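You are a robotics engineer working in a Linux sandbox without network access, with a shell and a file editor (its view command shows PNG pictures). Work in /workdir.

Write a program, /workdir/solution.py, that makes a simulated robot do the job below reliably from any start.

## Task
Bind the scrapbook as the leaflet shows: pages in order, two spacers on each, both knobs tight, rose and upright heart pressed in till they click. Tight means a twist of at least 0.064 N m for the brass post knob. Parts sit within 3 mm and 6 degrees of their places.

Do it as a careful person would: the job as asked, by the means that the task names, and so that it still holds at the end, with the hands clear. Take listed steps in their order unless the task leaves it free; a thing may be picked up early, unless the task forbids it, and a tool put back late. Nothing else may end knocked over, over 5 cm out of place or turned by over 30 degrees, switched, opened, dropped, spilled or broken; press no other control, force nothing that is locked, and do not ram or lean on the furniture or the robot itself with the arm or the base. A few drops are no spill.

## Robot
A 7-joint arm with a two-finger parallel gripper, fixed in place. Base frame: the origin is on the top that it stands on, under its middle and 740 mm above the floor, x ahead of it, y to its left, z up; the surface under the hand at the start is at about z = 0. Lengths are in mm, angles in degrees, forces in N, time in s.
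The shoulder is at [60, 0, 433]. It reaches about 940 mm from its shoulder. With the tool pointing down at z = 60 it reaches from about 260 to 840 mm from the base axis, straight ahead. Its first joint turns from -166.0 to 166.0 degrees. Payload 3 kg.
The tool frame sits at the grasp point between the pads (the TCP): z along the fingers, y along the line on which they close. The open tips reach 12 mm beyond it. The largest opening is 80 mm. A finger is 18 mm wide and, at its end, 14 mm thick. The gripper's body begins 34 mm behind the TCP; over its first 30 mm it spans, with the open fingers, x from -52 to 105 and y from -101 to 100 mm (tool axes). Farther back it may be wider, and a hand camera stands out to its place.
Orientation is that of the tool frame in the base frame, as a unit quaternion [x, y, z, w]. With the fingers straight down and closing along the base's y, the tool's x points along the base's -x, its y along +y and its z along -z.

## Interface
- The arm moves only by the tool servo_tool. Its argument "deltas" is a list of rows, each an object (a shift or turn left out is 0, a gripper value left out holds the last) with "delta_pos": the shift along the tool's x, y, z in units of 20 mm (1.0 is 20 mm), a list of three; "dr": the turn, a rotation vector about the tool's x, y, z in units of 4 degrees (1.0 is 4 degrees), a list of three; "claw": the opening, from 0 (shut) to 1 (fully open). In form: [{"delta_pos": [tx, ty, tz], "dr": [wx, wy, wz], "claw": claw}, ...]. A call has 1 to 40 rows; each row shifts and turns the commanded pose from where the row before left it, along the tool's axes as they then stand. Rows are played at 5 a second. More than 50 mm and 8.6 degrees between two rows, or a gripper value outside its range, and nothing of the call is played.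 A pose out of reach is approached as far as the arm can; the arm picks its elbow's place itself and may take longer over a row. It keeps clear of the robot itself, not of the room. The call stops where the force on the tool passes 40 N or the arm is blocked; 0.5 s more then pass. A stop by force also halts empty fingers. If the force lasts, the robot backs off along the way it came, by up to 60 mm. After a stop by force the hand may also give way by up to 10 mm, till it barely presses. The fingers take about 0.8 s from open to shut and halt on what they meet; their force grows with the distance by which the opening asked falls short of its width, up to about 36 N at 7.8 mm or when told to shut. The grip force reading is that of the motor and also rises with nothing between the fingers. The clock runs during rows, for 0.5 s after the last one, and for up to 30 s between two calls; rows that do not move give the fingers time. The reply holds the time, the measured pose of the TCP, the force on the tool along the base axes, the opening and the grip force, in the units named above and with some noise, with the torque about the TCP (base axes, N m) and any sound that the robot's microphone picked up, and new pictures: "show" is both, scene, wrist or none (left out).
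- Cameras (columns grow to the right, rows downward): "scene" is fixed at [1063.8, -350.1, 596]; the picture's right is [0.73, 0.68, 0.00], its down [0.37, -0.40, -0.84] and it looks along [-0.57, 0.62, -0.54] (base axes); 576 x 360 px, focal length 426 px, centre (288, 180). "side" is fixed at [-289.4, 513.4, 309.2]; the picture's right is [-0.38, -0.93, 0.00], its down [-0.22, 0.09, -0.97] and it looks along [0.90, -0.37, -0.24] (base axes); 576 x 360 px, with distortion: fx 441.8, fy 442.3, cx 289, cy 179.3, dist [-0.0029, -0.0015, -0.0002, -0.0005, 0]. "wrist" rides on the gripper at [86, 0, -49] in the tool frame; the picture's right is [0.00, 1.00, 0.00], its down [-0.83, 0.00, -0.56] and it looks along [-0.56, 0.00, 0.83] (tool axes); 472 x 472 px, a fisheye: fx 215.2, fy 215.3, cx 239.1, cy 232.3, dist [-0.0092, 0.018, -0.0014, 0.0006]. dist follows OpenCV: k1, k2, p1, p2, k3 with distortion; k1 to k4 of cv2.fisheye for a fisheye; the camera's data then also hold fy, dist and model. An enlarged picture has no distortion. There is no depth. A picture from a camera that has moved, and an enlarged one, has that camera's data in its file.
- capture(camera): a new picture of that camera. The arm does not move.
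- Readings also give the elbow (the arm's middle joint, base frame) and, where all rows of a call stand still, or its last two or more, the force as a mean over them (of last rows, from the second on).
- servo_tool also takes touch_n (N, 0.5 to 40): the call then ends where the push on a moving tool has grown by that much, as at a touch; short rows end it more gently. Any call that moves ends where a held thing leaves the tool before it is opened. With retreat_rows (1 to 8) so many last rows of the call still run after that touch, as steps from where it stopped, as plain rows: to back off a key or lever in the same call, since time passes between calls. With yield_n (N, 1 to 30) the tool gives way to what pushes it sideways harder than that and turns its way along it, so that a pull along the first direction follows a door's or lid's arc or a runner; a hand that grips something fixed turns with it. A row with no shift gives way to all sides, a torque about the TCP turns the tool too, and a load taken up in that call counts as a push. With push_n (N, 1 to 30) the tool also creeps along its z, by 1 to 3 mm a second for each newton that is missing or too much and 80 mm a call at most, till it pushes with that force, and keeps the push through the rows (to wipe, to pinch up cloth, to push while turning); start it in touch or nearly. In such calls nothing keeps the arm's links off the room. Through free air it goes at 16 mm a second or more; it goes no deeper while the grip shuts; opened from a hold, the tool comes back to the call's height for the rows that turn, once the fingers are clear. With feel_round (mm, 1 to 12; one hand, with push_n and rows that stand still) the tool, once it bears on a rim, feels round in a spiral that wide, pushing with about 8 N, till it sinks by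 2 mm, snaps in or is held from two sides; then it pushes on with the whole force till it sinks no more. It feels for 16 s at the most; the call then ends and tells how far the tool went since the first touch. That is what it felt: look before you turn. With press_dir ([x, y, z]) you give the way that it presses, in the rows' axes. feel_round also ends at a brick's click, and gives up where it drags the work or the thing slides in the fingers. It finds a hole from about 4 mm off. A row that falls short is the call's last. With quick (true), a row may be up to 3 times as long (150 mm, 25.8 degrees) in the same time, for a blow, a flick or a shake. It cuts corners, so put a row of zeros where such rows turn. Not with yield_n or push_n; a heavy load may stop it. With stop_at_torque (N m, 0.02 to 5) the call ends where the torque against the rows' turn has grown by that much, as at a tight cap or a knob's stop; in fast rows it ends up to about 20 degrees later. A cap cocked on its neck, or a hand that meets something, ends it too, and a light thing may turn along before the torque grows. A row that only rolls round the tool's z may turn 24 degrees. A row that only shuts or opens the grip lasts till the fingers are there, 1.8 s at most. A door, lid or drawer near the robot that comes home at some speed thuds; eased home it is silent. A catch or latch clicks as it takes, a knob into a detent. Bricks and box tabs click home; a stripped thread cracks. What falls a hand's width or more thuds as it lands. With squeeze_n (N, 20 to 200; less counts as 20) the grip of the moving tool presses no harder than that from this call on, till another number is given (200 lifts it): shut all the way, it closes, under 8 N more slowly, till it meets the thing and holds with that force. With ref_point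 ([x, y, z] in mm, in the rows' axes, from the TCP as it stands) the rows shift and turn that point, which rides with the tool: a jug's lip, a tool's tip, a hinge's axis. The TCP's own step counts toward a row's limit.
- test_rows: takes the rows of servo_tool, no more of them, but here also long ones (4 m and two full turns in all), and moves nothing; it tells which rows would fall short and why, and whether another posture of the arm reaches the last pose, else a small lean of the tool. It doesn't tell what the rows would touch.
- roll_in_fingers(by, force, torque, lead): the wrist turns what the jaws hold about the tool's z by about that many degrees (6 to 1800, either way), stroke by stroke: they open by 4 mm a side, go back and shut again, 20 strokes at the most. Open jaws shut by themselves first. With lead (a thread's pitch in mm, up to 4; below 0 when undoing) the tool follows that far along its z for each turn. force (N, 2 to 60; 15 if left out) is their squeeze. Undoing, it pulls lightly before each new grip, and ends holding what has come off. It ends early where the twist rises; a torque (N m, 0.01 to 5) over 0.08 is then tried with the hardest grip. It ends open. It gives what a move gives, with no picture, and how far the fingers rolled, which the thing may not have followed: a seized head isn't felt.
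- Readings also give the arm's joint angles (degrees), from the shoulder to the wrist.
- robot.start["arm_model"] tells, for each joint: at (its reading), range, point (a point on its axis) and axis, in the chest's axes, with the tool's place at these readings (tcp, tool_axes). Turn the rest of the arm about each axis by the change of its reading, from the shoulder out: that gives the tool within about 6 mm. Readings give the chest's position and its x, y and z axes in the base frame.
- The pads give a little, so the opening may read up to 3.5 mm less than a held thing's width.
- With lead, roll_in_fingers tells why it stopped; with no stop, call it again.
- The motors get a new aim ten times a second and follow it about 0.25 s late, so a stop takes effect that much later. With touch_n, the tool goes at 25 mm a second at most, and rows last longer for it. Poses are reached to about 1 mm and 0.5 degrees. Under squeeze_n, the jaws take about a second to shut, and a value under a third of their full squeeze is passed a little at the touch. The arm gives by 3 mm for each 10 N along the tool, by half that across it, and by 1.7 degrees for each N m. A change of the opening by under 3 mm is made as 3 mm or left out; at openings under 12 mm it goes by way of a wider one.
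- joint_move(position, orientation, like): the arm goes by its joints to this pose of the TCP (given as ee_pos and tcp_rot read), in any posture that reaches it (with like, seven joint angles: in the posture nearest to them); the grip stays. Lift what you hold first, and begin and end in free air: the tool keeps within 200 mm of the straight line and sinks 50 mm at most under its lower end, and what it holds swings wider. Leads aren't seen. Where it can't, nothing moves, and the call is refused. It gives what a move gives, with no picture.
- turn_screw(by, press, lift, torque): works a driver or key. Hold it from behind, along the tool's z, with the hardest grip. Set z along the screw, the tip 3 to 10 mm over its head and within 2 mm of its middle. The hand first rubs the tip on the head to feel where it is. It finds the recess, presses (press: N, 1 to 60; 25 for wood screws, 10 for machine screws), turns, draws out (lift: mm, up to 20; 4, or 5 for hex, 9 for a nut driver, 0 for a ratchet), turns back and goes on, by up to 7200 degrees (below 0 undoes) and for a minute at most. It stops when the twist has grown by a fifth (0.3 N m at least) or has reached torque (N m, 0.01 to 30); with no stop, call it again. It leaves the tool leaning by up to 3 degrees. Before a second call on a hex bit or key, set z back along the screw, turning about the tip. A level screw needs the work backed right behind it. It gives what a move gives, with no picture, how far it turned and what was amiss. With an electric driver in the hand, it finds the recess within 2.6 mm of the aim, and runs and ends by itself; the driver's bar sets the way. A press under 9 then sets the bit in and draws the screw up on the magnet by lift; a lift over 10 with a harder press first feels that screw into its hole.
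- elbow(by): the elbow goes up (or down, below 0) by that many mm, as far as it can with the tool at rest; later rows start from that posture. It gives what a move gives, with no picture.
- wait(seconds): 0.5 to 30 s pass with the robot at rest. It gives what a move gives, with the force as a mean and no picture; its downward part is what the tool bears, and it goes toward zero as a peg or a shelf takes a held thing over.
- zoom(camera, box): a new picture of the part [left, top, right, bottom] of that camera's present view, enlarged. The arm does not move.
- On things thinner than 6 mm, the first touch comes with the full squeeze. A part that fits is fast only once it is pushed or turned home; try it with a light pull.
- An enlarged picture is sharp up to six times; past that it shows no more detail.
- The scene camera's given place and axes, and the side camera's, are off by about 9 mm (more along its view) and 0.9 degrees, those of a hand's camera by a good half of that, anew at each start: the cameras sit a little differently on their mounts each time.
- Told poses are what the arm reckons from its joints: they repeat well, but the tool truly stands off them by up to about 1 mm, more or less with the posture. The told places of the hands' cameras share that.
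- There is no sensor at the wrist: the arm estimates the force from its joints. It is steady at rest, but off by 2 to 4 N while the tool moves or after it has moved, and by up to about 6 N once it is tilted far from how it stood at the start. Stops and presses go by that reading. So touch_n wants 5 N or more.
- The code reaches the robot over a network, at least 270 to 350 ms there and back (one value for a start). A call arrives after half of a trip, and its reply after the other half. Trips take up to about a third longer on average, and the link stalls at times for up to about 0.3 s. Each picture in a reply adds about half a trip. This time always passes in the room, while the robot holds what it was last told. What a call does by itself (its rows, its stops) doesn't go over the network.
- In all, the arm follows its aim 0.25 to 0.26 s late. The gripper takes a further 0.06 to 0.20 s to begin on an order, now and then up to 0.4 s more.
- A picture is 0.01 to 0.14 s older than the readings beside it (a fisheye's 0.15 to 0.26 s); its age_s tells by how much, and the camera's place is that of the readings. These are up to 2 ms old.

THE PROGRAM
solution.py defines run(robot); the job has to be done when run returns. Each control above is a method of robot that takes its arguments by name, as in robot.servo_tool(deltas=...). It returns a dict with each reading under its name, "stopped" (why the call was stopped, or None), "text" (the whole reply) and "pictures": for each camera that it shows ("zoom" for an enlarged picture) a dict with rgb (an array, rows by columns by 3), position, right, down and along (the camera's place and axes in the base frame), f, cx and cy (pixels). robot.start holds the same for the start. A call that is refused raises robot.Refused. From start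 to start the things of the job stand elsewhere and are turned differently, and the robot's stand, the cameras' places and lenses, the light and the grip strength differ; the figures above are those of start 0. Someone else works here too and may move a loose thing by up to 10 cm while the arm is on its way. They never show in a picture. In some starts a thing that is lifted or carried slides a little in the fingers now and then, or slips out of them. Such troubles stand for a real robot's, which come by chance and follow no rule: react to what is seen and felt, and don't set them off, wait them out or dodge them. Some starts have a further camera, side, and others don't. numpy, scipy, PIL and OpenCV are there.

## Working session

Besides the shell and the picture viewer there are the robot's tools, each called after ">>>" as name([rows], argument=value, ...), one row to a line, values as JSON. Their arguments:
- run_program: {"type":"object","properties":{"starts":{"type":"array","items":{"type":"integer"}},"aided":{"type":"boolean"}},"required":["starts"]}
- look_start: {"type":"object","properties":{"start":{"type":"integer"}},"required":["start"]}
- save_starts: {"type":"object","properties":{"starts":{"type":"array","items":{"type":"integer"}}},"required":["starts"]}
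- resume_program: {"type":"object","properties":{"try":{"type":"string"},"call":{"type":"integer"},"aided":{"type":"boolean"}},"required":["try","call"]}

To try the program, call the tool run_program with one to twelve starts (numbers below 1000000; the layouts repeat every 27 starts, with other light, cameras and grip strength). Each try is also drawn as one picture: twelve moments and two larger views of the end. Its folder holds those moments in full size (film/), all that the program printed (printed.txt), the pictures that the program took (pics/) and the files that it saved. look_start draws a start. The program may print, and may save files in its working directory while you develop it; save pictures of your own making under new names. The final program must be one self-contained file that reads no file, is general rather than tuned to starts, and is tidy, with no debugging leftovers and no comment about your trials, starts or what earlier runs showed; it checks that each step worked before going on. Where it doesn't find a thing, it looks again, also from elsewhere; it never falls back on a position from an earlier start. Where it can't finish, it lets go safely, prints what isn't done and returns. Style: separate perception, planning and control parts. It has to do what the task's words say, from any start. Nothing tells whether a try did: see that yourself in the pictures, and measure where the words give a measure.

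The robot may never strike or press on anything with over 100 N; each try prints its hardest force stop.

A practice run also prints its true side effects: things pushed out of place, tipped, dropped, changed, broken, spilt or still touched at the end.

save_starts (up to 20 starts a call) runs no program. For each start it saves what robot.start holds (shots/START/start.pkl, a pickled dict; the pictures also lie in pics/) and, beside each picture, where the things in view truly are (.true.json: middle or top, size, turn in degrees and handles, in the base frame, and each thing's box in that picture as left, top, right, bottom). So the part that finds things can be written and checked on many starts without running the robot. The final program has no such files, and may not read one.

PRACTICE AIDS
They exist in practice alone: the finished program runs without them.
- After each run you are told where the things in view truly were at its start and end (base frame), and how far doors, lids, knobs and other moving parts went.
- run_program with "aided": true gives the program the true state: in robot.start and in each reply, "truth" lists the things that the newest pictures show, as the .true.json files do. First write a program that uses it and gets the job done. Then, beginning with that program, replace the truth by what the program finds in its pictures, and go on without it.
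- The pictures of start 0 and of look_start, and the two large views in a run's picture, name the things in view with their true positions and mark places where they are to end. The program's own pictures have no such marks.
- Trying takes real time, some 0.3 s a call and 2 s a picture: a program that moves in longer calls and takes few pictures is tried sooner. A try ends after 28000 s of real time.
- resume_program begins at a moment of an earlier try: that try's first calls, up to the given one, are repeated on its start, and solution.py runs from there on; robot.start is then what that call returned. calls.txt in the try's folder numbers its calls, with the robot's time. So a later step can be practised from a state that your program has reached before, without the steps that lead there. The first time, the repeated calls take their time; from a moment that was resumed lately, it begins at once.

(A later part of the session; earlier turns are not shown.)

```bash
cd /workdir; cat src/e_find.py
```

```text
def match_patches(plan, patches, count, barred=None, core=None):
    """The level poses at which coloured patches fit a plan best, best first, with their scores.

    The core, if any, is a part of the drawing that has to fit by itself as well.
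    """
    middle = patches[0][0].mean(0)
    half = int(np.linalg.norm(patches[0][0] - middle, axis=1).max() / plan.step) + 1
    emphasis = np.float32([1, 3, 3])
    picture = cv2.copyMakeBorder(plan.tones * emphasis, *[half] * 4, cv2.BORDER_REPLICATE)
    picture -= picture.mean((0, 1))
    picture += np.random.default_rng(0).normal(0, 0.03, picture.shape).astype(np.float32)

    def draw(polygons, turn):
        drawing = np.zeros((2 * half + 1, 2 * half + 1, 3), np.float32)
        for corners, value in polygons:
            cells = ((corners - middle) @ spin(UP, turn).T)[:, :2] / plan.step + half
            cv2.fillConvexPoly(drawing, np.int32(8 * cells), np.float64(value).tolist(), shift=3)
        return drawing

    zones = [[corners for corners, _ in patches]] + ([] if core is None else [[core]])
    found = []
    for turn in range(0, 360, 12):
        drawing = draw([(corners, tones(colour) * emphasis) for corners, colour in patches], turn)
        masks = [draw([(corners, (1, 1, 1)) for corners in zone], turn) for zone in zones]
        scores = np.mean([np.nan_to_num(cv2.matchTemplate(picture, drawing, cv2.TM_CCOEFF_NORMED,
                                                          mask=mask)) for mask in masks], axis=0)
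        scores[~plan.seen if barred is None else barred | ~plan.seen] = -1
        row, column = np.unravel_index(np.argmax(scores), scores.shape)
        centred = level_pose(plan.point(column, row), yaw(plan.frame) + turn)
        found.append((float(scores[row, column]), centred @ pose(at=-middle)))
    return sorted(found, key=lambda match: -match[0])[:count]


def best_fit(shape, starts, views, reaches, stiffness=LOOSE, tied=False):
    """The best of the fits from several starting poses, and its agreement with the views."""
    places = [fit(shape, start, views, reaches, stiffness, start if tied else None) for start in starts]
    return max(((place, agreement(shape, place, views)) for place in places), key=lambda one: one[1])


def find_book(view):
    """The book's rough pose in a wide view from high up, or None."""
    plan = Plan([view], pose(at=(0, 0, MAT_TOP + 4)), (100, 900), (-750, 750), 5)
    score, place = match_patches(plan, BOOK_PATCHES, 1, core=AROUND_JIG)[0]
    return raised(place, -4) if score > 0.4 else None


def sharpen_book(book, view):
    """The book's pose in a nearer view, given a rough one, and its agreement with the view."""
    plan = Plan([view], raised(book, 6), (-130, 230), (-160, 160), 2.5)
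    matches = match_patches(plan, [(AROUND_JIG, BROWN), *BOOK_PATCHES[2:]], 4)
    return best_fit(BOOK_SHAPE, [raised(place, -6) for _, place in matches], [view],
                    (7, 6, 5, 4, 3, 2, 2), springs((20, 20, 15), (1, 1, 15)), tied=True)


def find_leaflet(book, views):
    """The leaflet stands behind the mat; this finds just where."""
    starts = [book @ pose(at=(48 + x, y, -MAT_TOP)) for x in (-14, 0, 14) for y in range(190, 260, 8)]
    return best_fit(LEAFLET_SHAPE, starts, views, (10, 6, 4, 2), springs((20, 20, 0.1), (0.1, 0.1, 3)),
                    tied=True)


def nearest_views(views, point, count):
    seeing = [view for view in views if view.sees(point[None])[0]]
    return sorted(seeing, key=lambda view: view.pixel_size(point))[:count]


def sheet_by_colour(place, views):
    """Which sheet lies at a pose, told by the colour of its face beside that of its spine."""
    def hue(x0, x1):
        points = apply(place, lattice(x0, x1, -40, 40, PAGE_THICK, 4))
        seen = [view.tones_at(points[None])[0][view.sees(points)] for view in views]
        return np.median(np.vstack([np.zeros((1, 3)), *seen]), axis=0)[1:]

    shift = (hue(20, 31) + hue(90, 104)) / 2 - hue(-8, 12)
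    return min(SHEETS, key=lambda kind: np.linalg.norm(
        shift - (tones(kind.patches[0][1]) - tones(BEIGE))[1:]))


def find_sheet(kind, plan, views, barred, last_seen):
    """The pose of a page or of the cover, first by its colours and then by its edges, or None."""
    best, best_score = None, 0.4
    patches = [(rectangle(*JIG, 0), BROWN)] * (kind is FRONT_COVER) + kind.patches
    guesses = [[raised(start, -4), raised(start, -12)]
               for likeness, start in match_patches(plan, patches, 5, barred) if likeness > 0.4]
    for starts in guesses + [[place] for place in last_seen]:
        near = nearest_views(views, apply(starts[0], kind.middle), 2)
        place, score = best_fit(kind.shape, starts, near, (8, 6, 5, 4, 3, 2, 2), springs(8, 3))
        if score > best_score and sheet_by_colour(place, near) is kind:
            best, best_score = place, score
    return best


def find_fallen_sheet(kind, book, views):
    """The pose of a sheet that lies on the book or leans on it, or None."""
    about, starts = pose(at=kind.middle), []
    tips = [np.eye(3)] + [spin(axis, lean) for lean in (16, 32) for axis in ring(1, 0, 6)]
    for height in (20, 38, 56, 74):
        plan = Plan(views[:1], raised(book, height), (-130, 230), (-150, 150), 3)
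        starts += [start @ about @ pose(tip) @ np.linalg.inv(about)
                   for _, start in match_patches(plan, kind.patches, 2) for tip in tips]
    places = [fit(kind.shape, start, views, (12, 10, 8, 6, 4, 3, 2), springs(10, 10)) for start in starts]
    places = [place for place in places if sheet_by_colour(place, views) is kind]
    places.sort(key=lambda place: -support(kind.shape, place, views, 1.0)[0])
    if places:
        place, _ = best_fit(kind.shape, places[:4], views, (3, *FINE))
        return place if is_there(kind, place, views) else None


Cue = namedtuple('Cue', 'blend radius threshold height')
CUES = {'red': Cue((0, 0, 1), 15, 0.3, 18), 'yellow': Cue((0, 1, 0), 9, 0.15, 10),
        'light': Cue((1, 1 / 3, 2 / 3), 8, 0.15, 6)}


def spot_small_parts(plan, eye, solids, stands):
    """Cue, place and strength of each small blob that stands out from the mat or the table."""
    spots = []
    hidden = plan.shadow(solids, eye, 2.5) | ~plan.seen
    behind_stands = plan.shadow(stands, eye, 1.5)
    for cue, (blend, radius, threshold, _) in CUES.items():
        tone = plan.tones @ np.float32(blend)
        free = np.float32(~hidden if cue == 'red' else ~hidden & ~behind_stands)
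        total, share = (cv2.GaussianBlur(layer, (0, 0), 14 / plan.step) for layer in (tone * free, free))
        tone = np.where(free, tone, total / (share + 1e-6)).astype(np.float32)
        tone = cv2.GaussianBlur(tone, (0, 0), 1 / plan.step)
        rise = cv2.morphologyEx(tone, cv2.MORPH_TOPHAT, disc(1.7 * radius / plan.step)) * free
        kernel = np.float32(disc(radius / plan.step))
        strength = cv2.filter2D(np.minimum(rise, 3 * threshold), -1, kernel / kernel.sum())
        strength = cv2.GaussianBlur(strength, (0, 0), 2 / plan.step) / threshold
        peaks = (strength > 1) & (strength == cv2.dilate(strength, disc(1.2 * radius / plan.step)))
        for row, column in np.argwhere(peaks):
            point = plan.point(column, row)
            inner, outer = (np.percentile(tone[plan.around(point, share * radius)], 70)
                            for share in (0.7, 1.7))
            new = all(np.linalg.norm(point - other) > CUES[name].radius + 3 for name, other, _ in spots)
            if new and inner - outer > 0.4 * threshold:
                spots.append((cue, point, float(strength[row, column])))
    return spots


def spot_by_parallax(views, frame, extent, solids):
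    """Places on a printed, level face where two views differ, so that something stands up from it."""
    x0, x1, y0, y1 = extent
    plans = [Plan([view], frame, (x0 + 1, x1 - 1), (y0 + 1, y1 - 1), 0.7) for view in views]
    free = np.float32(np.all([plan.seen & ~plan.shadow(solids, view.eye, 2)
                              for plan, view in zip(plans, views)], axis=0))[..., None]
    change = (plans[0].tones - plans[1].tones) * free
    sheen = cv2.GaussianBlur(change, (0, 0), 12) / (cv2.GaussianBlur(free, (0, 0), 12)[..., None] + 1e-6)
    change = cv2.morphologyEx(np.linalg.norm((change - sheen) * free, axis=2), cv2.MORPH_OPEN, disc(1))
    strength = cv2.GaussianBlur(np.minimum(change, 0.4), (0, 0), 7)
    peaks = np.argwhere((strength > 0.045) & (strength == cv2.dilate(strength, disc(12))))
    peaks = sorted(peaks, key=lambda peak: -strength[tuple(peak)])
    return [plans[0].point(column, row) for row, column in peaks[:4]]


def resting_poses(kind, leans, eye, point, floors):
    """Ways in which a small part could lie on one of the floors, behind a spot seen from the eye."""
    for lean, towards in leans:
        tipped = spin(spin(UP, towards) @ Y, lean)
        for turn, floor in itertools.product(range(0, 360, 30), floors):
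            axes = spin(UP, turn) @ tipped
            middle = at_height(point, eye, floor - ((kind.points - kind.middle) @ axes[2]).min())
            if kind in (SPACER, KNOB) and lean % 180 == 0:  # turning changes nothing: try beside it
                middle = middle + turn / 60 * spin(UP, 4.6 * turn)[:, 0]
            yield pose(axes, middle - axes @ kind.middle)


FINE = (2, 1.5, 1, 1, 0.6, 0.6)
AT_REST = springs((10, 10, 0.1), (0.1, 0.1, 40))


def recognise(kinds, views, point, floors):
    """Which of the kinds lies at a spot of the first view, and how.

    Resting by itself is likelier than leaning, and nothing sinks into the floor.
    """
    results = []
    for kind, resting in itertools.product(kinds, (True, False)):
        leans, stiffness = (kind.rests, AT_REST) if resting else (kind.rests + kind.leans, LOOSE)
        places = [fit(kind.shape, start, views, (4, 3, 2), stiffness)
                  for start in resting_poses(kind, leans, views[0].eye, point, floors)]
        places.sort(key=lambda place: -agreement(kind.shape, place, views, 1.0))
        for place in places[:6]:
            place = fit(kind.shape, place, views, FINE, stiffness)
            sunk = max(0, min(floors) - 1 - apply(place, kind.points)[:, 2].min())
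            results.append((agreement(kind.shape, place, views) + (resting - sunk) / 10, kind, place))
    return max(results, key=lambda result: result[0])[1:]


def recognise_near(kinds, views, point, floors, thorough):
    """The part that lies at a spot, or None; a thorough search also starts beside the spot."""
    for start in [point, *(point + ring(5, 0, 5) if thorough else ())]:
        kind, place = recognise(kinds, views, start, floors)
        if is_there(kind, place, views):
            return Thing(kind, place)
    return None


def measure_hold(kind, expected, view):
    """The hand's pose in the frame of the part that it holds, and how well the view agrees.

    One view tells little about depth, so a part is taken to have kept its place across the
    fingers unless the view clearly says otherwise.
    """
    def merit(place):
        hits, count = support(kind.shape, place, [view])
        return hits - 0.3 * count

    place, axes = view.hand @ np.linalg.inv(expected), view.hand[:3, :3]
    kept, free = springs((0.3, 1, 2), (4, 6, 4), axes), springs((3, 1, 3), (4, 8, 4), axes)
    best = fit(kind.shape, place, [view], (2.5, *FINE), free if kind.sheet else kept, place)
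    slips = [np.zeros(6)]
    if agreement(kind.shape, best, [view]) < 0.68:
        slips += [np.r_[axes @ (x, 0, z), axes[:, 1] * np.radians(swing)]
                  for x in (-4, 0, 4) for z in (-3, 0, 3, 6) for swing in (-24, -12, -4, 4, 12, 24)]
    about = pose(at=kind.middle)
    starts = [moved(place @ about, slip) @ np.linalg.inv(about) for slip in slips]
    other = max((fit(kind.shape, start, [view], (3, *FINE), free, start) for start in starts), key=merit)
    sideways = np.linalg.norm(np.cross(other[:3, 3] - place[:3, 3], unit(view.eye - place[:3, 3])))
    telling = sideways > 0.9 or apart(other, place)[1] > 5 or len(slips) > 1
    best = other if telling and merit(other) > merit(best) + 0.15 * abs(merit(best)) + 2 else best
    return np.linalg.inv(best) @ view.hand, agreement(kind.shape, best, [view])


class Thing:
    """A part. One with a strength was only spotted from afar, and may be of a like kind."""

    def __init__(self, kind, place, strength=None):
        self.kind, self.place, self.strength = kind, place, strength
        self.rough, self.tries = strength is not None, 0

    @property
    def middle(self):
        return apply(self.place, self.kind.middle)

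    @property
    def solids(self):
        if self.rough:
            radius = self.kind.radius + 2
            return [self.middle + lathe((radius, -radius), (radius, 0.5 * radius), (4, radius))]
        return [apply(self.place, solid) for solid in self.kind.solids]


class Scene:
    """Where the book, the leaflet and the loose parts are, and what is on the book already."""

    def __init__(self, book):
        self.book, self.loose, self.built = book, [], []
        self.leaflet = book @ pose(at=(48, MAT[3], -MAT_TOP))

    def on_board(self, *solids):
        return [apply(self.book, solid) for solid in solids]

    def stands(self):
        return self.on_board(*(apply(stand, STAND_BODY) for stand in STANDS))

    def large_solids(self):
        """All that stands on the mat or the table and is no small loose part."""
        face = apply(self.leaflet, LEAFLET_FACE)
        things = self.built + [thing for thing in self.loose if thing.kind.sheet]
        back_block = slab(BLOCK, 0, COVER_THICK + BLOCK_THICK)
        return [*self.on_board(slab(JIG, 0, 6.2), back_block, *POSTS, BEYOND_BOARD),
                np.vstack([face, face * [1, 1, 0]]), ROBOT_STAND,
                *(solid for thing in things for solid in thing.solids)]

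    def solids(self):
        small = [solid for thing in self.loose if not thing.kind.sheet for solid in thing.solids]
        return [*self.on_board(slab(MAT, -MAT_TOP, 0)), *self.large_solids(), *self.stands(), *small]

    def floors(self, point, around):
        """The heights of what a part near a point may rest on: mat, table, or the hole of a stand."""
        x, y, _ = apply(np.linalg.inv(self.book), point)
        inside = min(x - MAT[0], MAT[1] - x, y - MAT[2], MAT[3] - y)
        near_stand = any(level_distance((x, y), stand[:2, 3]) < around for stand in STANDS)
        levels = ((0, inside > -around), (-MAT_TOP, inside < around), (6, near_stand))
        return [self.book[2, 3] + level for level, possible in levels if possible]

    def spots(self, view, plan):
        """Rough things for the small parts that a view shows on a plan."""
        things = []
        for cue, point, strength in spot_small_parts(plan, view.eye, self.large_solids(), self.stands()):
            kind = next(kind for kind in SMALL_PARTS if kind.cue == cue)
            middle = at_height(point, view.eye, self.floors(point, 0)[0] + CUES[cue].height)
            things.append(Thing(kind, pose(at=middle - kind.middle), strength))
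        return things

    def take_stock(self, views):
        """Finds the leaflet and the loose parts in wide views."""
        leaflet, score = find_leaflet(self.book, views)
        self.leaflet = leaflet if score > 0.5 else self.leaflet
        frame, area = raised(self.book, 4), ((-500, 550), (-330, 300))
        plan = Plan(views, frame, *area, 3.5)
        earlier, self.loose = self.loose, []
        for kind in SHEETS:
            if all(thing.kind is not kind for thing in self.built):
                barred = plan.shadow(self.large_solids(), frame[:3, 3] + 1e5 * UP, 10)
                place = find_sheet(kind, plan, views, barred,
                                   [thing.place for thing in earlier if thing.kind is kind])
                self.loose += [] if place is None else [Thing(kind, place)]
        spotted = [(view.pixel_size(thing.middle), view, thing)
                   for view in views for thing in self.spots(view, Plan([view], frame, *area, 1.5))]
        for _, view, thing in sorted(spotted, key=lambda one: one[0]):
            new = all(level_distance(thing.middle, other.middle) > 13 for other in self.loose)
            trusted = nearest_views(views, thing.middle, 2 if thing.strength > 1.5 else 1)
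            self.loose += [thing] if new and view in trusted else []

    def identify(self, thing, views):
        """Works out from close views just how a part lies, and any small ones right next to it."""
        if thing.kind.sheet:
            starts = [raised(thing.place, rise) for rise in (0, -5, 5)]
            place, _ = best_fit(thing.kind.shape, starts, views, (6, 4, 3, *FINE))
            self.loose.remove(thing)
            if is_there(thing.kind, place, views) and sheet_by_colour(place, views) is thing.kind:
                self.loose.append(Thing(thing.kind, place))
            return
        if not thing.rough:
            place = fit(thing.kind.shape, thing.place, views, FINE, AT_REST)
            if agreement(thing.kind.shape, place, views) > 0.58:
                thing.place = place
                return
        near = [other for other in self.loose if level_distance(other.middle, thing.middle) < 40]
        self.loose = [other for other in self.loose if other.kind.sheet or other not in near]
        plan = Plan(views[:1], pose(at=thing.middle), (-70, 70), (-70, 70), 1)
        for spot in sorted(self.spots(views[0], plan), key=lambda one: -one.strength):
            off = level_distance(spot.middle, thing.middle)
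            if off < 46 and self.is_new(spot):
                kinds = [kind for kind in SMALL_PARTS if kind.cue == spot.kind.cue]
                found = recognise_near(kinds, views, spot.middle, self.floors(spot.middle, 10), off < 15)
                spot.tries = int(off < 15) + thing.tries
                if found is None and spot.strength > 1.3 or found is not None and self.is_new(found):
                    self.loose.append(found or spot)

    def forget_near(self, point):
        self.loose = [thing for thing in self.loose if np.linalg.norm(thing.middle - point) > 7]

    def is_new(self, thing):
        return all(np.linalg.norm(thing.middle - other.middle) > 10
                   for other in self.loose + self.built if not other.kind.sheet)

    def search_sheet(self, base, kind, views):
        """Adds to the loose parts those of a kind that lie on a sheet."""
        block = base.kind.solids[0]
        faces = ((PAGE, block[:, 2].min()), (BLOCK, block[:, 2].max()))
        standing = self.on_board(*POSTS) + [solid for thing in self.built if not thing.kind.sheet
                                            for solid in thing.solids if solid[0, 2] > base.place[2, 3]]
        for extent, height in faces:
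            solids = standing + [apply(base.place, block)] * (extent is PAGE)
            for point in spot_by_parallax(views, base.place @ pose(at=height * UP), extent, solids):
                x, y, _ = apply(np.linalg.inv(base.place), point)
                floors = [apply(base.place, (x, y, level))[2] for _, level in faces]
                found = recognise_near([kind], views, point + 4 * UP, floors, True)
                self.loose += [found] if found is not None and self.is_new(found) else []

    @property
    def top_sheet(self):
        return [thing for thing in self.built if thing.kind.sheet][-1]

    def seat(self, step):
        """Where a step's part belongs; the sockets are wherever the cover has come to lie."""
        if step.kind in CHARMS:
            return self.top_sheet.place @ pose(at=(*SOCKETS[step.name], COVER_THICK + BLOCK_THICK))
        return self.book @ step.seat

    def sight_cover(self, views, play):
        """Measures how the cover lies on the posts, given about how far it may be off."""
        cover = self.top_sheet
        stiffness = springs((play, play, 0.3), (0.2, 0.2, play))
        place = fit(COVER_SHAPE, cover.place, views, (2.5, *FINE), stiffness, cover.place)
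        if agreement(COVER_SHAPE, place, views) > 0.45:
            cover.place = level_pose(place[:3, 3], yaw(place))


def is_there(kind, place, views):
    """Whether the views bear out a part at a pose: all of them together, and each by itself."""
    scores = [agreement(kind.shape, place, [view]) for view in views]
    return np.mean(scores) > 0.45 and min(scores) > 0.3


def centred(kind, place, hand):
    """The hand's pose in a part's frame, once the fingers have drawn the part into their middle."""
    hold = np.linalg.inv(place) @ hand
    across = (kind.solids[0] - hold[:3, 3]) @ hold[:3, 1]
    return shifted(hold, hold[:3, 1] * (across.min() + across.max()) / 2)


def find_on_seat(kind, seat, views):
    """The pose of a part that should be in its seat or just over it, and how well the views agree."""
    rises = {KNOB: (0, 3, 6), HEART: (0, 2), ROSE: (0, 2)}.get(kind, (0,))
    turns = {HEART: range(-24, 25, 12), ROSE: range(0, 360, 15)}.get(kind, (0,))
    starts = [seat @ level_pose((0, 0, rise), turn) for rise in rises for turn in turns]
    play = {HEART: 0.6, ROSE: 1.0}.get(kind, 0.3)
    stiffness = springs(2, 3) if kind.sheet else springs((play, play, 3), (7 * play, 7 * play, 10))
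    return best_fit(kind.shape, starts, views, (3, *FINE), stiffness, tied=True)


def is_home(kind, place, seat):
    """Whether a part sits in its seat, with something to spare."""
    turn = 0 if kind.round else abs(wrap(yaw(place) - yaw(seat)))
    shift, lean = (3.0, 9.0) if kind in CHARMS else (1.8, 4.5)  # a charm's click tells more than its looks
    return apart(place, seat)[0] < shift and tilt(place) < lean and turn < 4
```

```bash
cd /workdir; cat src/f_plan.py src/g_arm.py
```

```text
# ======================================================================================
# Planning
# ======================================================================================

def wrist_of(hand):
    return hand[:3, 3] - 210 * hand[:3, 2] - SHOULDER


def twist_of(hand):
    """How far the hand is turned on the wrist; near 47 and 407 the last joint is at its end."""
    return (heading_of(hand) - bearing(wrist_of(hand)) - 47) % 360 + 47


def strain(hand):
    """0 for a pose that the arm takes with ease, 1 at the limit of what it can do."""
    wrist, fingers, twist = wrist_of(hand), hand[:3, 2], twist_of(hand)
    lengthwise = wrist @ fingers
    crosswise = np.sqrt(wrist @ wrist - lengthwise ** 2) - WRIST_OFFSET
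    reach = np.hypot(lengthwise, crosswise)
    forearm = np.arccos(min(1, (reach ** 2 + FOREARM ** 2 - UPPER_ARM ** 2) / (2 * FOREARM * reach)))
    bent_back = np.degrees(forearm - np.arctan2(crosswise, lengthwise))
    return max(0, (275 - reach) / 60, (reach - 680) / 39, (92 - twist) / 50, (twist - 362) / 50,
               (bent_back - 6) / 15)


def box_points(low, high, step):
    """Points on the front and the sides of a box in the tool's axes."""
    spans = [np.linspace(a, b, int(np.ceil((b - a) / step)) + 1) for a, b in zip(low, high)]
    points = np.stack(np.meshgrid(*spans), -1).reshape(-1, 3)
    return points[(points[:, 0] == low[0]) | (points[:, 0] == high[0]) | (points[:, 2] == high[2])]


@functools.cache
def hand_points(narrow, wide):
    """Points on the hand and the wrist, with the fingers anywhere between two openings."""
    fingers = [box_points(low, high, 3) for low, high in finger_boxes(narrow, wide)]
    body = [box_points(low - 2.5, high + 2.5, 5.5 if high[2] > -50 else 11) for low, high in BODY_BOXES]
    return np.vstack([*fingers, *body, ring(140, -150, 40), ring(100, -150, 30)])


def carried_points(kind, hold):
    """Points on a held part, in the tool's axes."""
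    underside = lattice(PAGE[0], 120, *COVER[2:], 0, 8) if kind.sheet else kind.points[:0]
    return apply(np.linalg.inv(hold), np.vstack([kind.points, underside]))


class Room:
    """A map of heights over the table, in cells of 1 mm, to keep the hand off all that is there."""

    CORNER, SIZE = np.array([-560, -380]), np.array([1220, 880])

    def __init__(self, scene):
        self.book, self.grown = scene.book, {}
        self.frame = pose(at=(*-self.CORNER, MAT_TOP)) @ np.linalg.inv(scene.book)
        self.heights = np.zeros(self.SIZE, np.float32)
        for solid in scene.solids():
            self.draw(apply(self.frame, solid))

    def draw(self, solid):
        low = np.clip(np.floor(solid[:, :2].min(0)), 0, self.SIZE - 1).astype(int)
        high = np.clip(np.ceil(solid[:, :2].max(0)) + 1, low + 1, self.SIZE).astype(int)
        xs, ys = np.mgrid[low[0]:high[0], low[1]:high[1]] + 0.5
        top = np.full(xs.shape, np.inf)
        for a, b, c, d in ConvexHull(np.vstack([solid, solid * [1, 1, 0] - UP])).equations:
            if c > -0.5:
                top = np.minimum(top, -(a * xs + b * ys + d) / max(c, 1e-3))
        cells = self.heights[low[0]:high[0], low[1]:high[1]]
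        np.maximum(cells, top, out=cells, casting='same_kind')

    def above(self, points, margin):
        """How high points are above whatever stands within a margin of them."""
        if margin not in self.grown:
            self.grown[margin] = cv2.dilate(self.heights, disc(margin))
        local = apply(self.frame, points)
        cells = np.clip(local[:, :2].astype(int), 0, self.SIZE - 1)
        return local[:, 2] - self.grown[margin][cells[:, 0], cells[:, 1]]

    def clearance(self, hand, points, margin):
        return float(self.above(apply(hand, points), margin).min())

    def in_sight(self, eye, point):
        return self.above(np.linspace(point + 22 * unit(eye - point), eye, 40), 3).min() > 0

    def free_spots(self, radius):
        """Points on the mat or the table with nothing else within a radius."""
        grid = lattice(MAT[0], MAT[1], -220, MAT[3] - 60, 0, 22)
        cells = (grid[:, :2] - self.CORNER).astype(int)
        spots = []
        for level in (MAT_TOP, 0):
            even = np.uint8(np.abs(self.heights - level) < 0.5)
            free = cv2.distanceTransform(even, cv2.DIST_L2, 5)[cells[:, 0], cells[:, 1]] > radius
            spots += list(apply(self.book, grid[free] + (level - MAT_TOP) * UP))
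        return spots


def swing(a, b):
    """Poses from a to b on an arc about the arm's base, the hand turning the way that it can."""
    turn = twist_of(b) - twist_of(a) + bearing(wrist_of(b)) - bearing(wrist_of(a))
    poses = line(a, b, 35, 8, turn)
    ends = [(level_distance(end[:2, 3], SHOULDER), bearing(end[:3, 3] - SHOULDER)) for end in (a, b)]
    for step, (radius, around) in zip(poses, np.linspace(*ends, len(poses) + 1)[1:]):
        step[:2, 3] = (SHOULDER + radius * spin(UP, around)[:, 0])[:2]
    return poses


def free_height(room, hand, points):
    """The least height of the TCP at which the hand can move about freely where it is."""
    lowest = apply(hand, points)[:, 2].min() - MAT_TOP
    return hand[2, 3] - min(room.clearance(hand, points, 10) - 10, lowest - 36)


def route(room, start, goal, points):
    """Poses from start to goal: straight up, over whatever is in the way, and straight down."""
    height = max(free_height(room, step, points) for step in [start, *swing(start, goal)])
    top, over = (raised(end, max(0, height - end[2, 3])) for end in (start, goal))
    up = [*line(start, top, 40, 8), top] if top[2, 3] > start[2, 3] + 2 else []
    down = [over, *line(over, goal, 30, 8)] if over[2, 3] > goal[2, 3] + 2 else [goal]
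    return up + swing(top, over) + down


def hover_over(room, hand, points, least):
    """The pose straight above, from which the hand can go elsewhere."""
    return raised(hand, max(least, free_height(room, hand, points) - hand[2, 3]))


def viewpoints(room, point, slant, distance, heading, pitch, unlike=None):
    """Poses of the hand, best first, from which the camera sees a point.

    The point is to lie at about a distance from the camera, and at a slant to the fingers' way.
    Heading and pitch are wishes. The view is to differ from that of the eye named as unlike.
    """
    options = []
    for turn, lean, extra in itertools.product(range(-165, 181, 15), {pitch, *range(-30, 46, 15)},
                                               (0, 25, 60)):
        axes = hand_axes(heading + turn, lean)
        sight = CAMERA_ON_HAND[:3, 3] + (distance + extra) * spin(Y, -slant)[:, 2]
        hand = pose(axes, point - axes @ sight)
        cost = abs(turn) / 60 + abs(lean - pitch) / 15 + extra / 30
        options += [(cost + 4 * strain(hand), hand)] if strain(hand) < 0.9 else []
    points = hand_points(0, FULL_OPENING)
    for _, hand in sorted(options, key=lambda option: option[0]):
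        eye = apply(hand, CAMERA_ON_HAND[:3, 3])
        if (free_height(room, hand, points) < hand[2, 3] + 1 and room.in_sight(eye, point)
                and (unlike is None or angle(eye - point, unlike - point) > 24)):
            yield hand


Hold = namedtuple('Hold', 'cost matrix width')  # the matrix is the hand's pose in the part's frame
Stance = namedtuple('Stance', 'cost hand')
Pick = namedtuple('Pick', 'cost hold grasp drop')
FINGER_GAP = 4


def width_across(kind, hold):
    return round(np.ptp(kind.solids[0] @ hold[:3, 1]))


@functools.cache
def holds_for(kind):
    """Ways to hold a kind of part, the surest first."""
    holds = []
    pitches = {sign * size for sign in (-1, 1) for size in (0, 7, 14, 20, 25, 31, 37, 46, 55, 64, 73, 90)}
    pitches |= {pitch + 180 for pitch in pitches if kind is not SPACER}
    slides = (0, -9, 9, -17, 17) if kind.sheet else (0,)
    for (rank, heading), pitch in itertools.product(enumerate(kind.headings), pitches):
        axes = hand_axes(heading, pitch)
        across = (kind.solids[0] - kind.middle) @ axes[:, 1]
        for slide, aside, depth in itertools.product(slides, (0, -3, 3, -6, 6), kind.depths):
            pinch = kind.middle + slide * spin(UP, heading)[:, 0]
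            hold = pose(axes, pinch - axes @ (aside, -(across.min() + across.max()) / 2, depth))
            over_face = apply(hold, [[-9, 0, TIP], [9, 0, TIP]])[:, 2].min() - kind.solids[0][:, 2].min()
            if not kind.sheet or abs(pitch) < 40 and 0.9 < over_face < 2.7:
                cost = (abs(wrap(pitch)) / 22 + abs(slide) / 14 + abs(aside) / 5
                        + abs(depth - kind.depths[0]) / 1.5 + 2 * (rank // 2)
                        + max(0, -wrap(pitch)) / 30)  # the camera then sees the part edge on
                holds.append(Hold(cost, hold, round(np.ptp(across))))
    return sorted(holds, key=lambda hold: hold.cost)


def alike(kind, place):
    """The poses that count as the same for a part; for a round one, its y axis is level in the first."""
    if not kind.round:
        return [place]
    if kind is SPACER and tilt(place) > 90:
        place = place @ FLIPPED
    uphill = bearing(place[2, :2]) if tilt(place) > 3 else 0
    places = [place @ pose(spin(UP, uphill + turn)) for turn in range(0, 360, 15)]
    return places + [one @ FLIPPED for one in places if kind is SPACER and tilt(place) > 65]


def stances(room, hands, width, now, rise=0.0):
    """Those poses of the hand that are free and in reach, best first; it may stay higher by the rise."""
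    points, found = hand_points(width, min(width + 2 * FINGER_GAP, FULL_OPENING)), []
    for hand in hands:
        if abs(hand[2, 1]) > 0.26 or hand[2, 2] > -0.45:
            continue
        effort = max(strain(hand), strain(raised(hand, 50)))
        lift = max(0.0, 0.4 - room.clearance(hand, points, 1)) if effort < 1 else np.inf
        if lift <= rise:
            hand = raised(hand, lift)
            crowding = sum(room.clearance(hand, points, margin) < 0 for margin in (2, 4, 7))
            turning = abs(twist_of(hand) - twist_of(now)) / 200
            found.append(Stance(3 * effort + 0.7 * crowding + lift / 8 + turning, hand))
    return sorted(found, key=lambda stance: stance.cost)


def seat_stances(room, kind, hold, seat, now, spare=0.0):
    """Where the hand may let go of a part that it puts in its seat, best first.

    A small part may be let go a little above its seat; the spare is kept back from that.
    """
    if kind is KNOB:
        off_axis = np.linalg.norm(hold[:2, 3]) > 1.5 or angle(hold[:3, 2], -UP) > 4
        hands = [place @ hold for place in alike(kind, seat) if not off_axis]
        return stances(room, [hand for hand in hands if 140 < twist_of(hand) < 320], 25, now)
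    to_post_top = POST_TOP - apply(np.linalg.inv(room.book), seat[:3, 3])[2]
    rise = 0 if kind.sheet else (min(24, to_post_top - 6) if kind is SPACER else 5.0) - spare
    return stances(room, [place @ hold for place in alike(kind, seat)], width_across(kind, hold), now, rise)


def rest_stances(room, kind, hold, now):
    """Where the hand may put a part down so that it comes to lie the usual way, best first."""
    lean, towards = kind.rests[0]
    usual = spin(spin(UP, towards) @ Y, lean)
    wish = (now[:3, 3] + 2 * apply(room.book, (48, -60, 0))) / 3
    spots = room.free_spots(92 if kind.sheet else 42) or room.free_spots(82 if kind.sheet else 25)
    spots.sort(key=lambda spot: level_distance(spot, wish) + 10 * (MAT_TOP - spot[2])
               + 2 * abs(level_distance(spot, SHOULDER) - 470))
    turns = (0, 180) if kind.sheet else range(0, 360, 30)
    closing = usual @ hold[:3, 1]
    levelled = turn_between(closing, closing * [1, 1, 0]) @ usual
    found = []
    for rest in sorted(range(-120, 121, 8), key=abs):
        hands = []
        for spot, turn in itertools.product(spots[:30:5], turns):
            axes = spin(UP, yaw(room.book) + turn) @ levelled @ spin(hold[:3, 1], rest)
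            low = -(kind.points - kind.middle) @ (UP if kind.sheet else axes[2])  # a sheet swings flat
            hands.append(pose(axes, spot + low.max() * UP - axes @ kind.middle) @ hold)
        found += [Stance(cost + abs(rest) / 15, hand)
                  for cost, hand in stances(room, hands, width_across(kind, hold), now, 4.0)]
        if found and abs(rest) / 15 > min(stance.cost for stance in found):
            break
    return sorted(found, key=lambda stance: stance.cost)


def varied(options, poses_of):
    """Leaves out each option whose poses are much like those of an earlier one."""
    given = []
    for option in options:
        poses = poses_of(option)
        if not any(all(np.less(apart(a, b), (25, 10)).all() for a, b in zip(poses, old)) for old in given):
            given.append(poses)
            yield option


def picks_by_cost(room, thing, seat, now):
    """Ways to pick a part up, best first: for its seat, or else to put it down in a better way."""
    places, direct, indirect = alike(thing.kind, thing.place), [], []
    for hold in holds_for(thing.kind):
        direct.sort(key=lambda pick: pick.cost)
        while direct and direct[0].cost < hold.cost + 0.6:
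            yield direct.pop(0)
        grasps = stances(room, [place @ hold.matrix for place in places], hold.width, now)[:3]
        drops = seat_stances(room, thing.kind, hold.matrix, seat, grasps[0].hand, 1.0) if grasps else []
        for cost, hand in grasps:
            direct += [Pick(hold.cost + cost + drop.cost, hold, hand, drop.hand) for drop in drops[:2]]
            indirect += [] if drops else [Pick(hold.cost + cost, hold, hand, None)]
    yield from sorted(direct, key=lambda pick: pick.cost)
    for pick in varied(sorted(indirect, key=lambda pick: pick.cost), lambda pick: [pick.grasp]):
        rests = varied(rest_stances(room, thing.kind, pick.hold.matrix, pick.grasp), lambda rest: rest[1:])
        yield from (pick._replace(drop=rest.hand) for rest in itertools.islice(rests, 3))


def plan_picks(room, thing, seat, now):
    """The best ways to pick a part up that really differ."""
    picks = varied(picks_by_cost(room, thing, seat, now), lambda pick: [pick.grasp, pick.drop])
    return itertools.islice(picks, 40)


# ======================================================================================
# Control
# ======================================================================================

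class Arm:
    """Moves the hand, works the gripper and takes pictures."""

    MOST_ROWS = 40
    GIVE = 0.35  # mm for each N of push

    def __init__(self, robot):
        self.robot, self.reading = robot, robot.start
        picture = robot.start['pictures']['wrist']
        self.mount = Mount(picture)
        self.offset = np.zeros(3)  # from the told place of the TCP to that which the camera implies
        self.aim = self.view_of(picture).hand  # the commanded pose
        self.clicked = False

    def note(self, reply):
        self.reading = reply
        self.clicked |= any(line.startswith('heard') and ('snap' in line or 'click' in line)
                            for line in reply['text'].splitlines())

    @property
    def hand(self):
        return shifted(hand_pose(self.reading), self.offset)

    @property
    def width(self):
        return self.reading['width']

    def view_of(self, picture):
        view = View(picture, self.mount, self.width)
        self.offset = view.hand[:3, 3] - self.reading['ee_pos']
        return view

    def capture(self):
        return self.view_of(self.robot.capture(camera='wrist')['pictures']['wrist'])

    def zoom(self, point, radius):
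        """An enlarged picture of what lies within a radius of a point."""
        camera, size = self.mount.camera(self.hand), self.mount.lens['rgb'].shape[0]
        half = np.clip(radius / np.linalg.norm(point - camera[:3, 3]) * self.mount.lens['f'], 40, 130)
        middle = np.clip(to_pixels(self.mount.lens, camera, point), half, size - half)
        corners = [int(round(value)) for value in (*(middle - half), *(middle + half))]
        return self.view_of(self.robot.zoom(camera='wrist', box=corners)['pictures']['zoom'])

    def rows(self, poses):
        steps = [np.linalg.inv(a) @ b for a, b in zip([self.aim, *poses], poses)]
        return [{'delta_pos': (step[:3, 3] / 20).tolist(),
                 'dr': (Rotation.from_matrix(step[:3, :3]).as_rotvec(degrees=True) / 4).tolist()}
                for step in steps]

    def reaches(self, poses):
        """Whether the arm can follow the poses from where it is."""
        kept = np.unique(np.linspace(0, len(poses) - 1, self.MOST_ROWS).round().astype(int))
        try:
            reply = self.robot.test_rows(deltas=self.rows([poses[index] for index in kept]))
        except self.robot.Refused:
            return False
        return 'every row is in reach' in reply['text']

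    def follow(self, poses, opening=None, **guards):
        """Plays the poses and a moment's rest; tells whether the hand got to the last of them."""
        poses = [*poses, poses[-1]]
        for first in range(0, len(poses), self.MOST_ROWS):
            part = poses[first:first + self.MOST_ROWS]
            rows = self.rows(part)
            if opening is not None:
                rows[0]['claw'] = min(1.0, opening / FULL_OPENING)
            self.note(self.robot.servo_tool(deltas=rows, **guards))
            distance, turn = apart(self.hand, part[-1])
            self.aim = self.hand if self.reading['stopped'] or distance > 2.5 or turn > 2 else part[-1]
            if self.reading['stopped'] or distance > 12 or turn > 5:
                return False
        return True

    def jump(self, goal):
        """Goes to a pose by the joints, in whatever posture reaches it."""
        try:
            self.note(self.robot.joint_move(
                position=(goal[:3, 3] - self.offset).tolist(),
                orientation=Rotation.from_matrix(goal[:3, :3]).as_quat().tolist()))
        except self.robot.Refused as refusal:
            raise Trouble('a pose is out of reach') from refusal
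        self.aim = self.hand

    def settle(self, goal, tolerance=0.35):
        """Nudges the hand till it is measured to be at a pose near by."""
        for _ in range(4):
            distance, turn = apart(self.hand, goal)
            if distance < tolerance and turn < 0.3:
                break
            if distance > 8 or turn > 5:
                raise Trouble('the hand is not where it was sent')
            self.follow([moved(self.aim, twist_between(self.hand, goal) * 0.85)])
        self.aim = goal

    def lower(self, goal, touch, slow=10.0, pace=2.5):
        """Goes straight to a pose, the last stretch slowly; tells whether nothing was in the way."""
        way = goal[:3, 3] - self.aim[:3, 3]
        near = shifted(goal, -unit(way) * min(slow, np.linalg.norm(way)))
        return self.follow(line(self.aim, near, 20, 4) + line(near, goal, pace, 4), touch_n=touch)

    def lift(self, by):
        top = raised(self.aim, by)
        clear = raised(self.aim, min(by, 8))
        return self.follow(line(self.aim, clear, 4, 4) + line(clear, top, 20, 4))

    def set_opening(self, opening, **guards):
        self.follow([self.aim], opening, **guards)

    def push(self, force, **guards):
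        """Pushes straight down with a force, from where the hand is."""
        self.note(self.robot.servo_tool(deltas=[{'delta_pos': [0, 0, 0]}] * 8, push_n=force,
                                        press_dir=(-self.aim[2, :3]).tolist(), **guards))
        self.aim = raised(self.hand, -force * self.GIVE)

    def roll(self, by, torque):
        """Screws what is between the fingers on or off; tells whether the twist rose to the torque."""
        self.note(self.robot.roll_in_fingers(by=by, force=15, torque=torque, lead=float(np.sign(by))))
        self.aim = self.hand
        return 'rose to the torque' in (self.reading['stopped'] or '')
```

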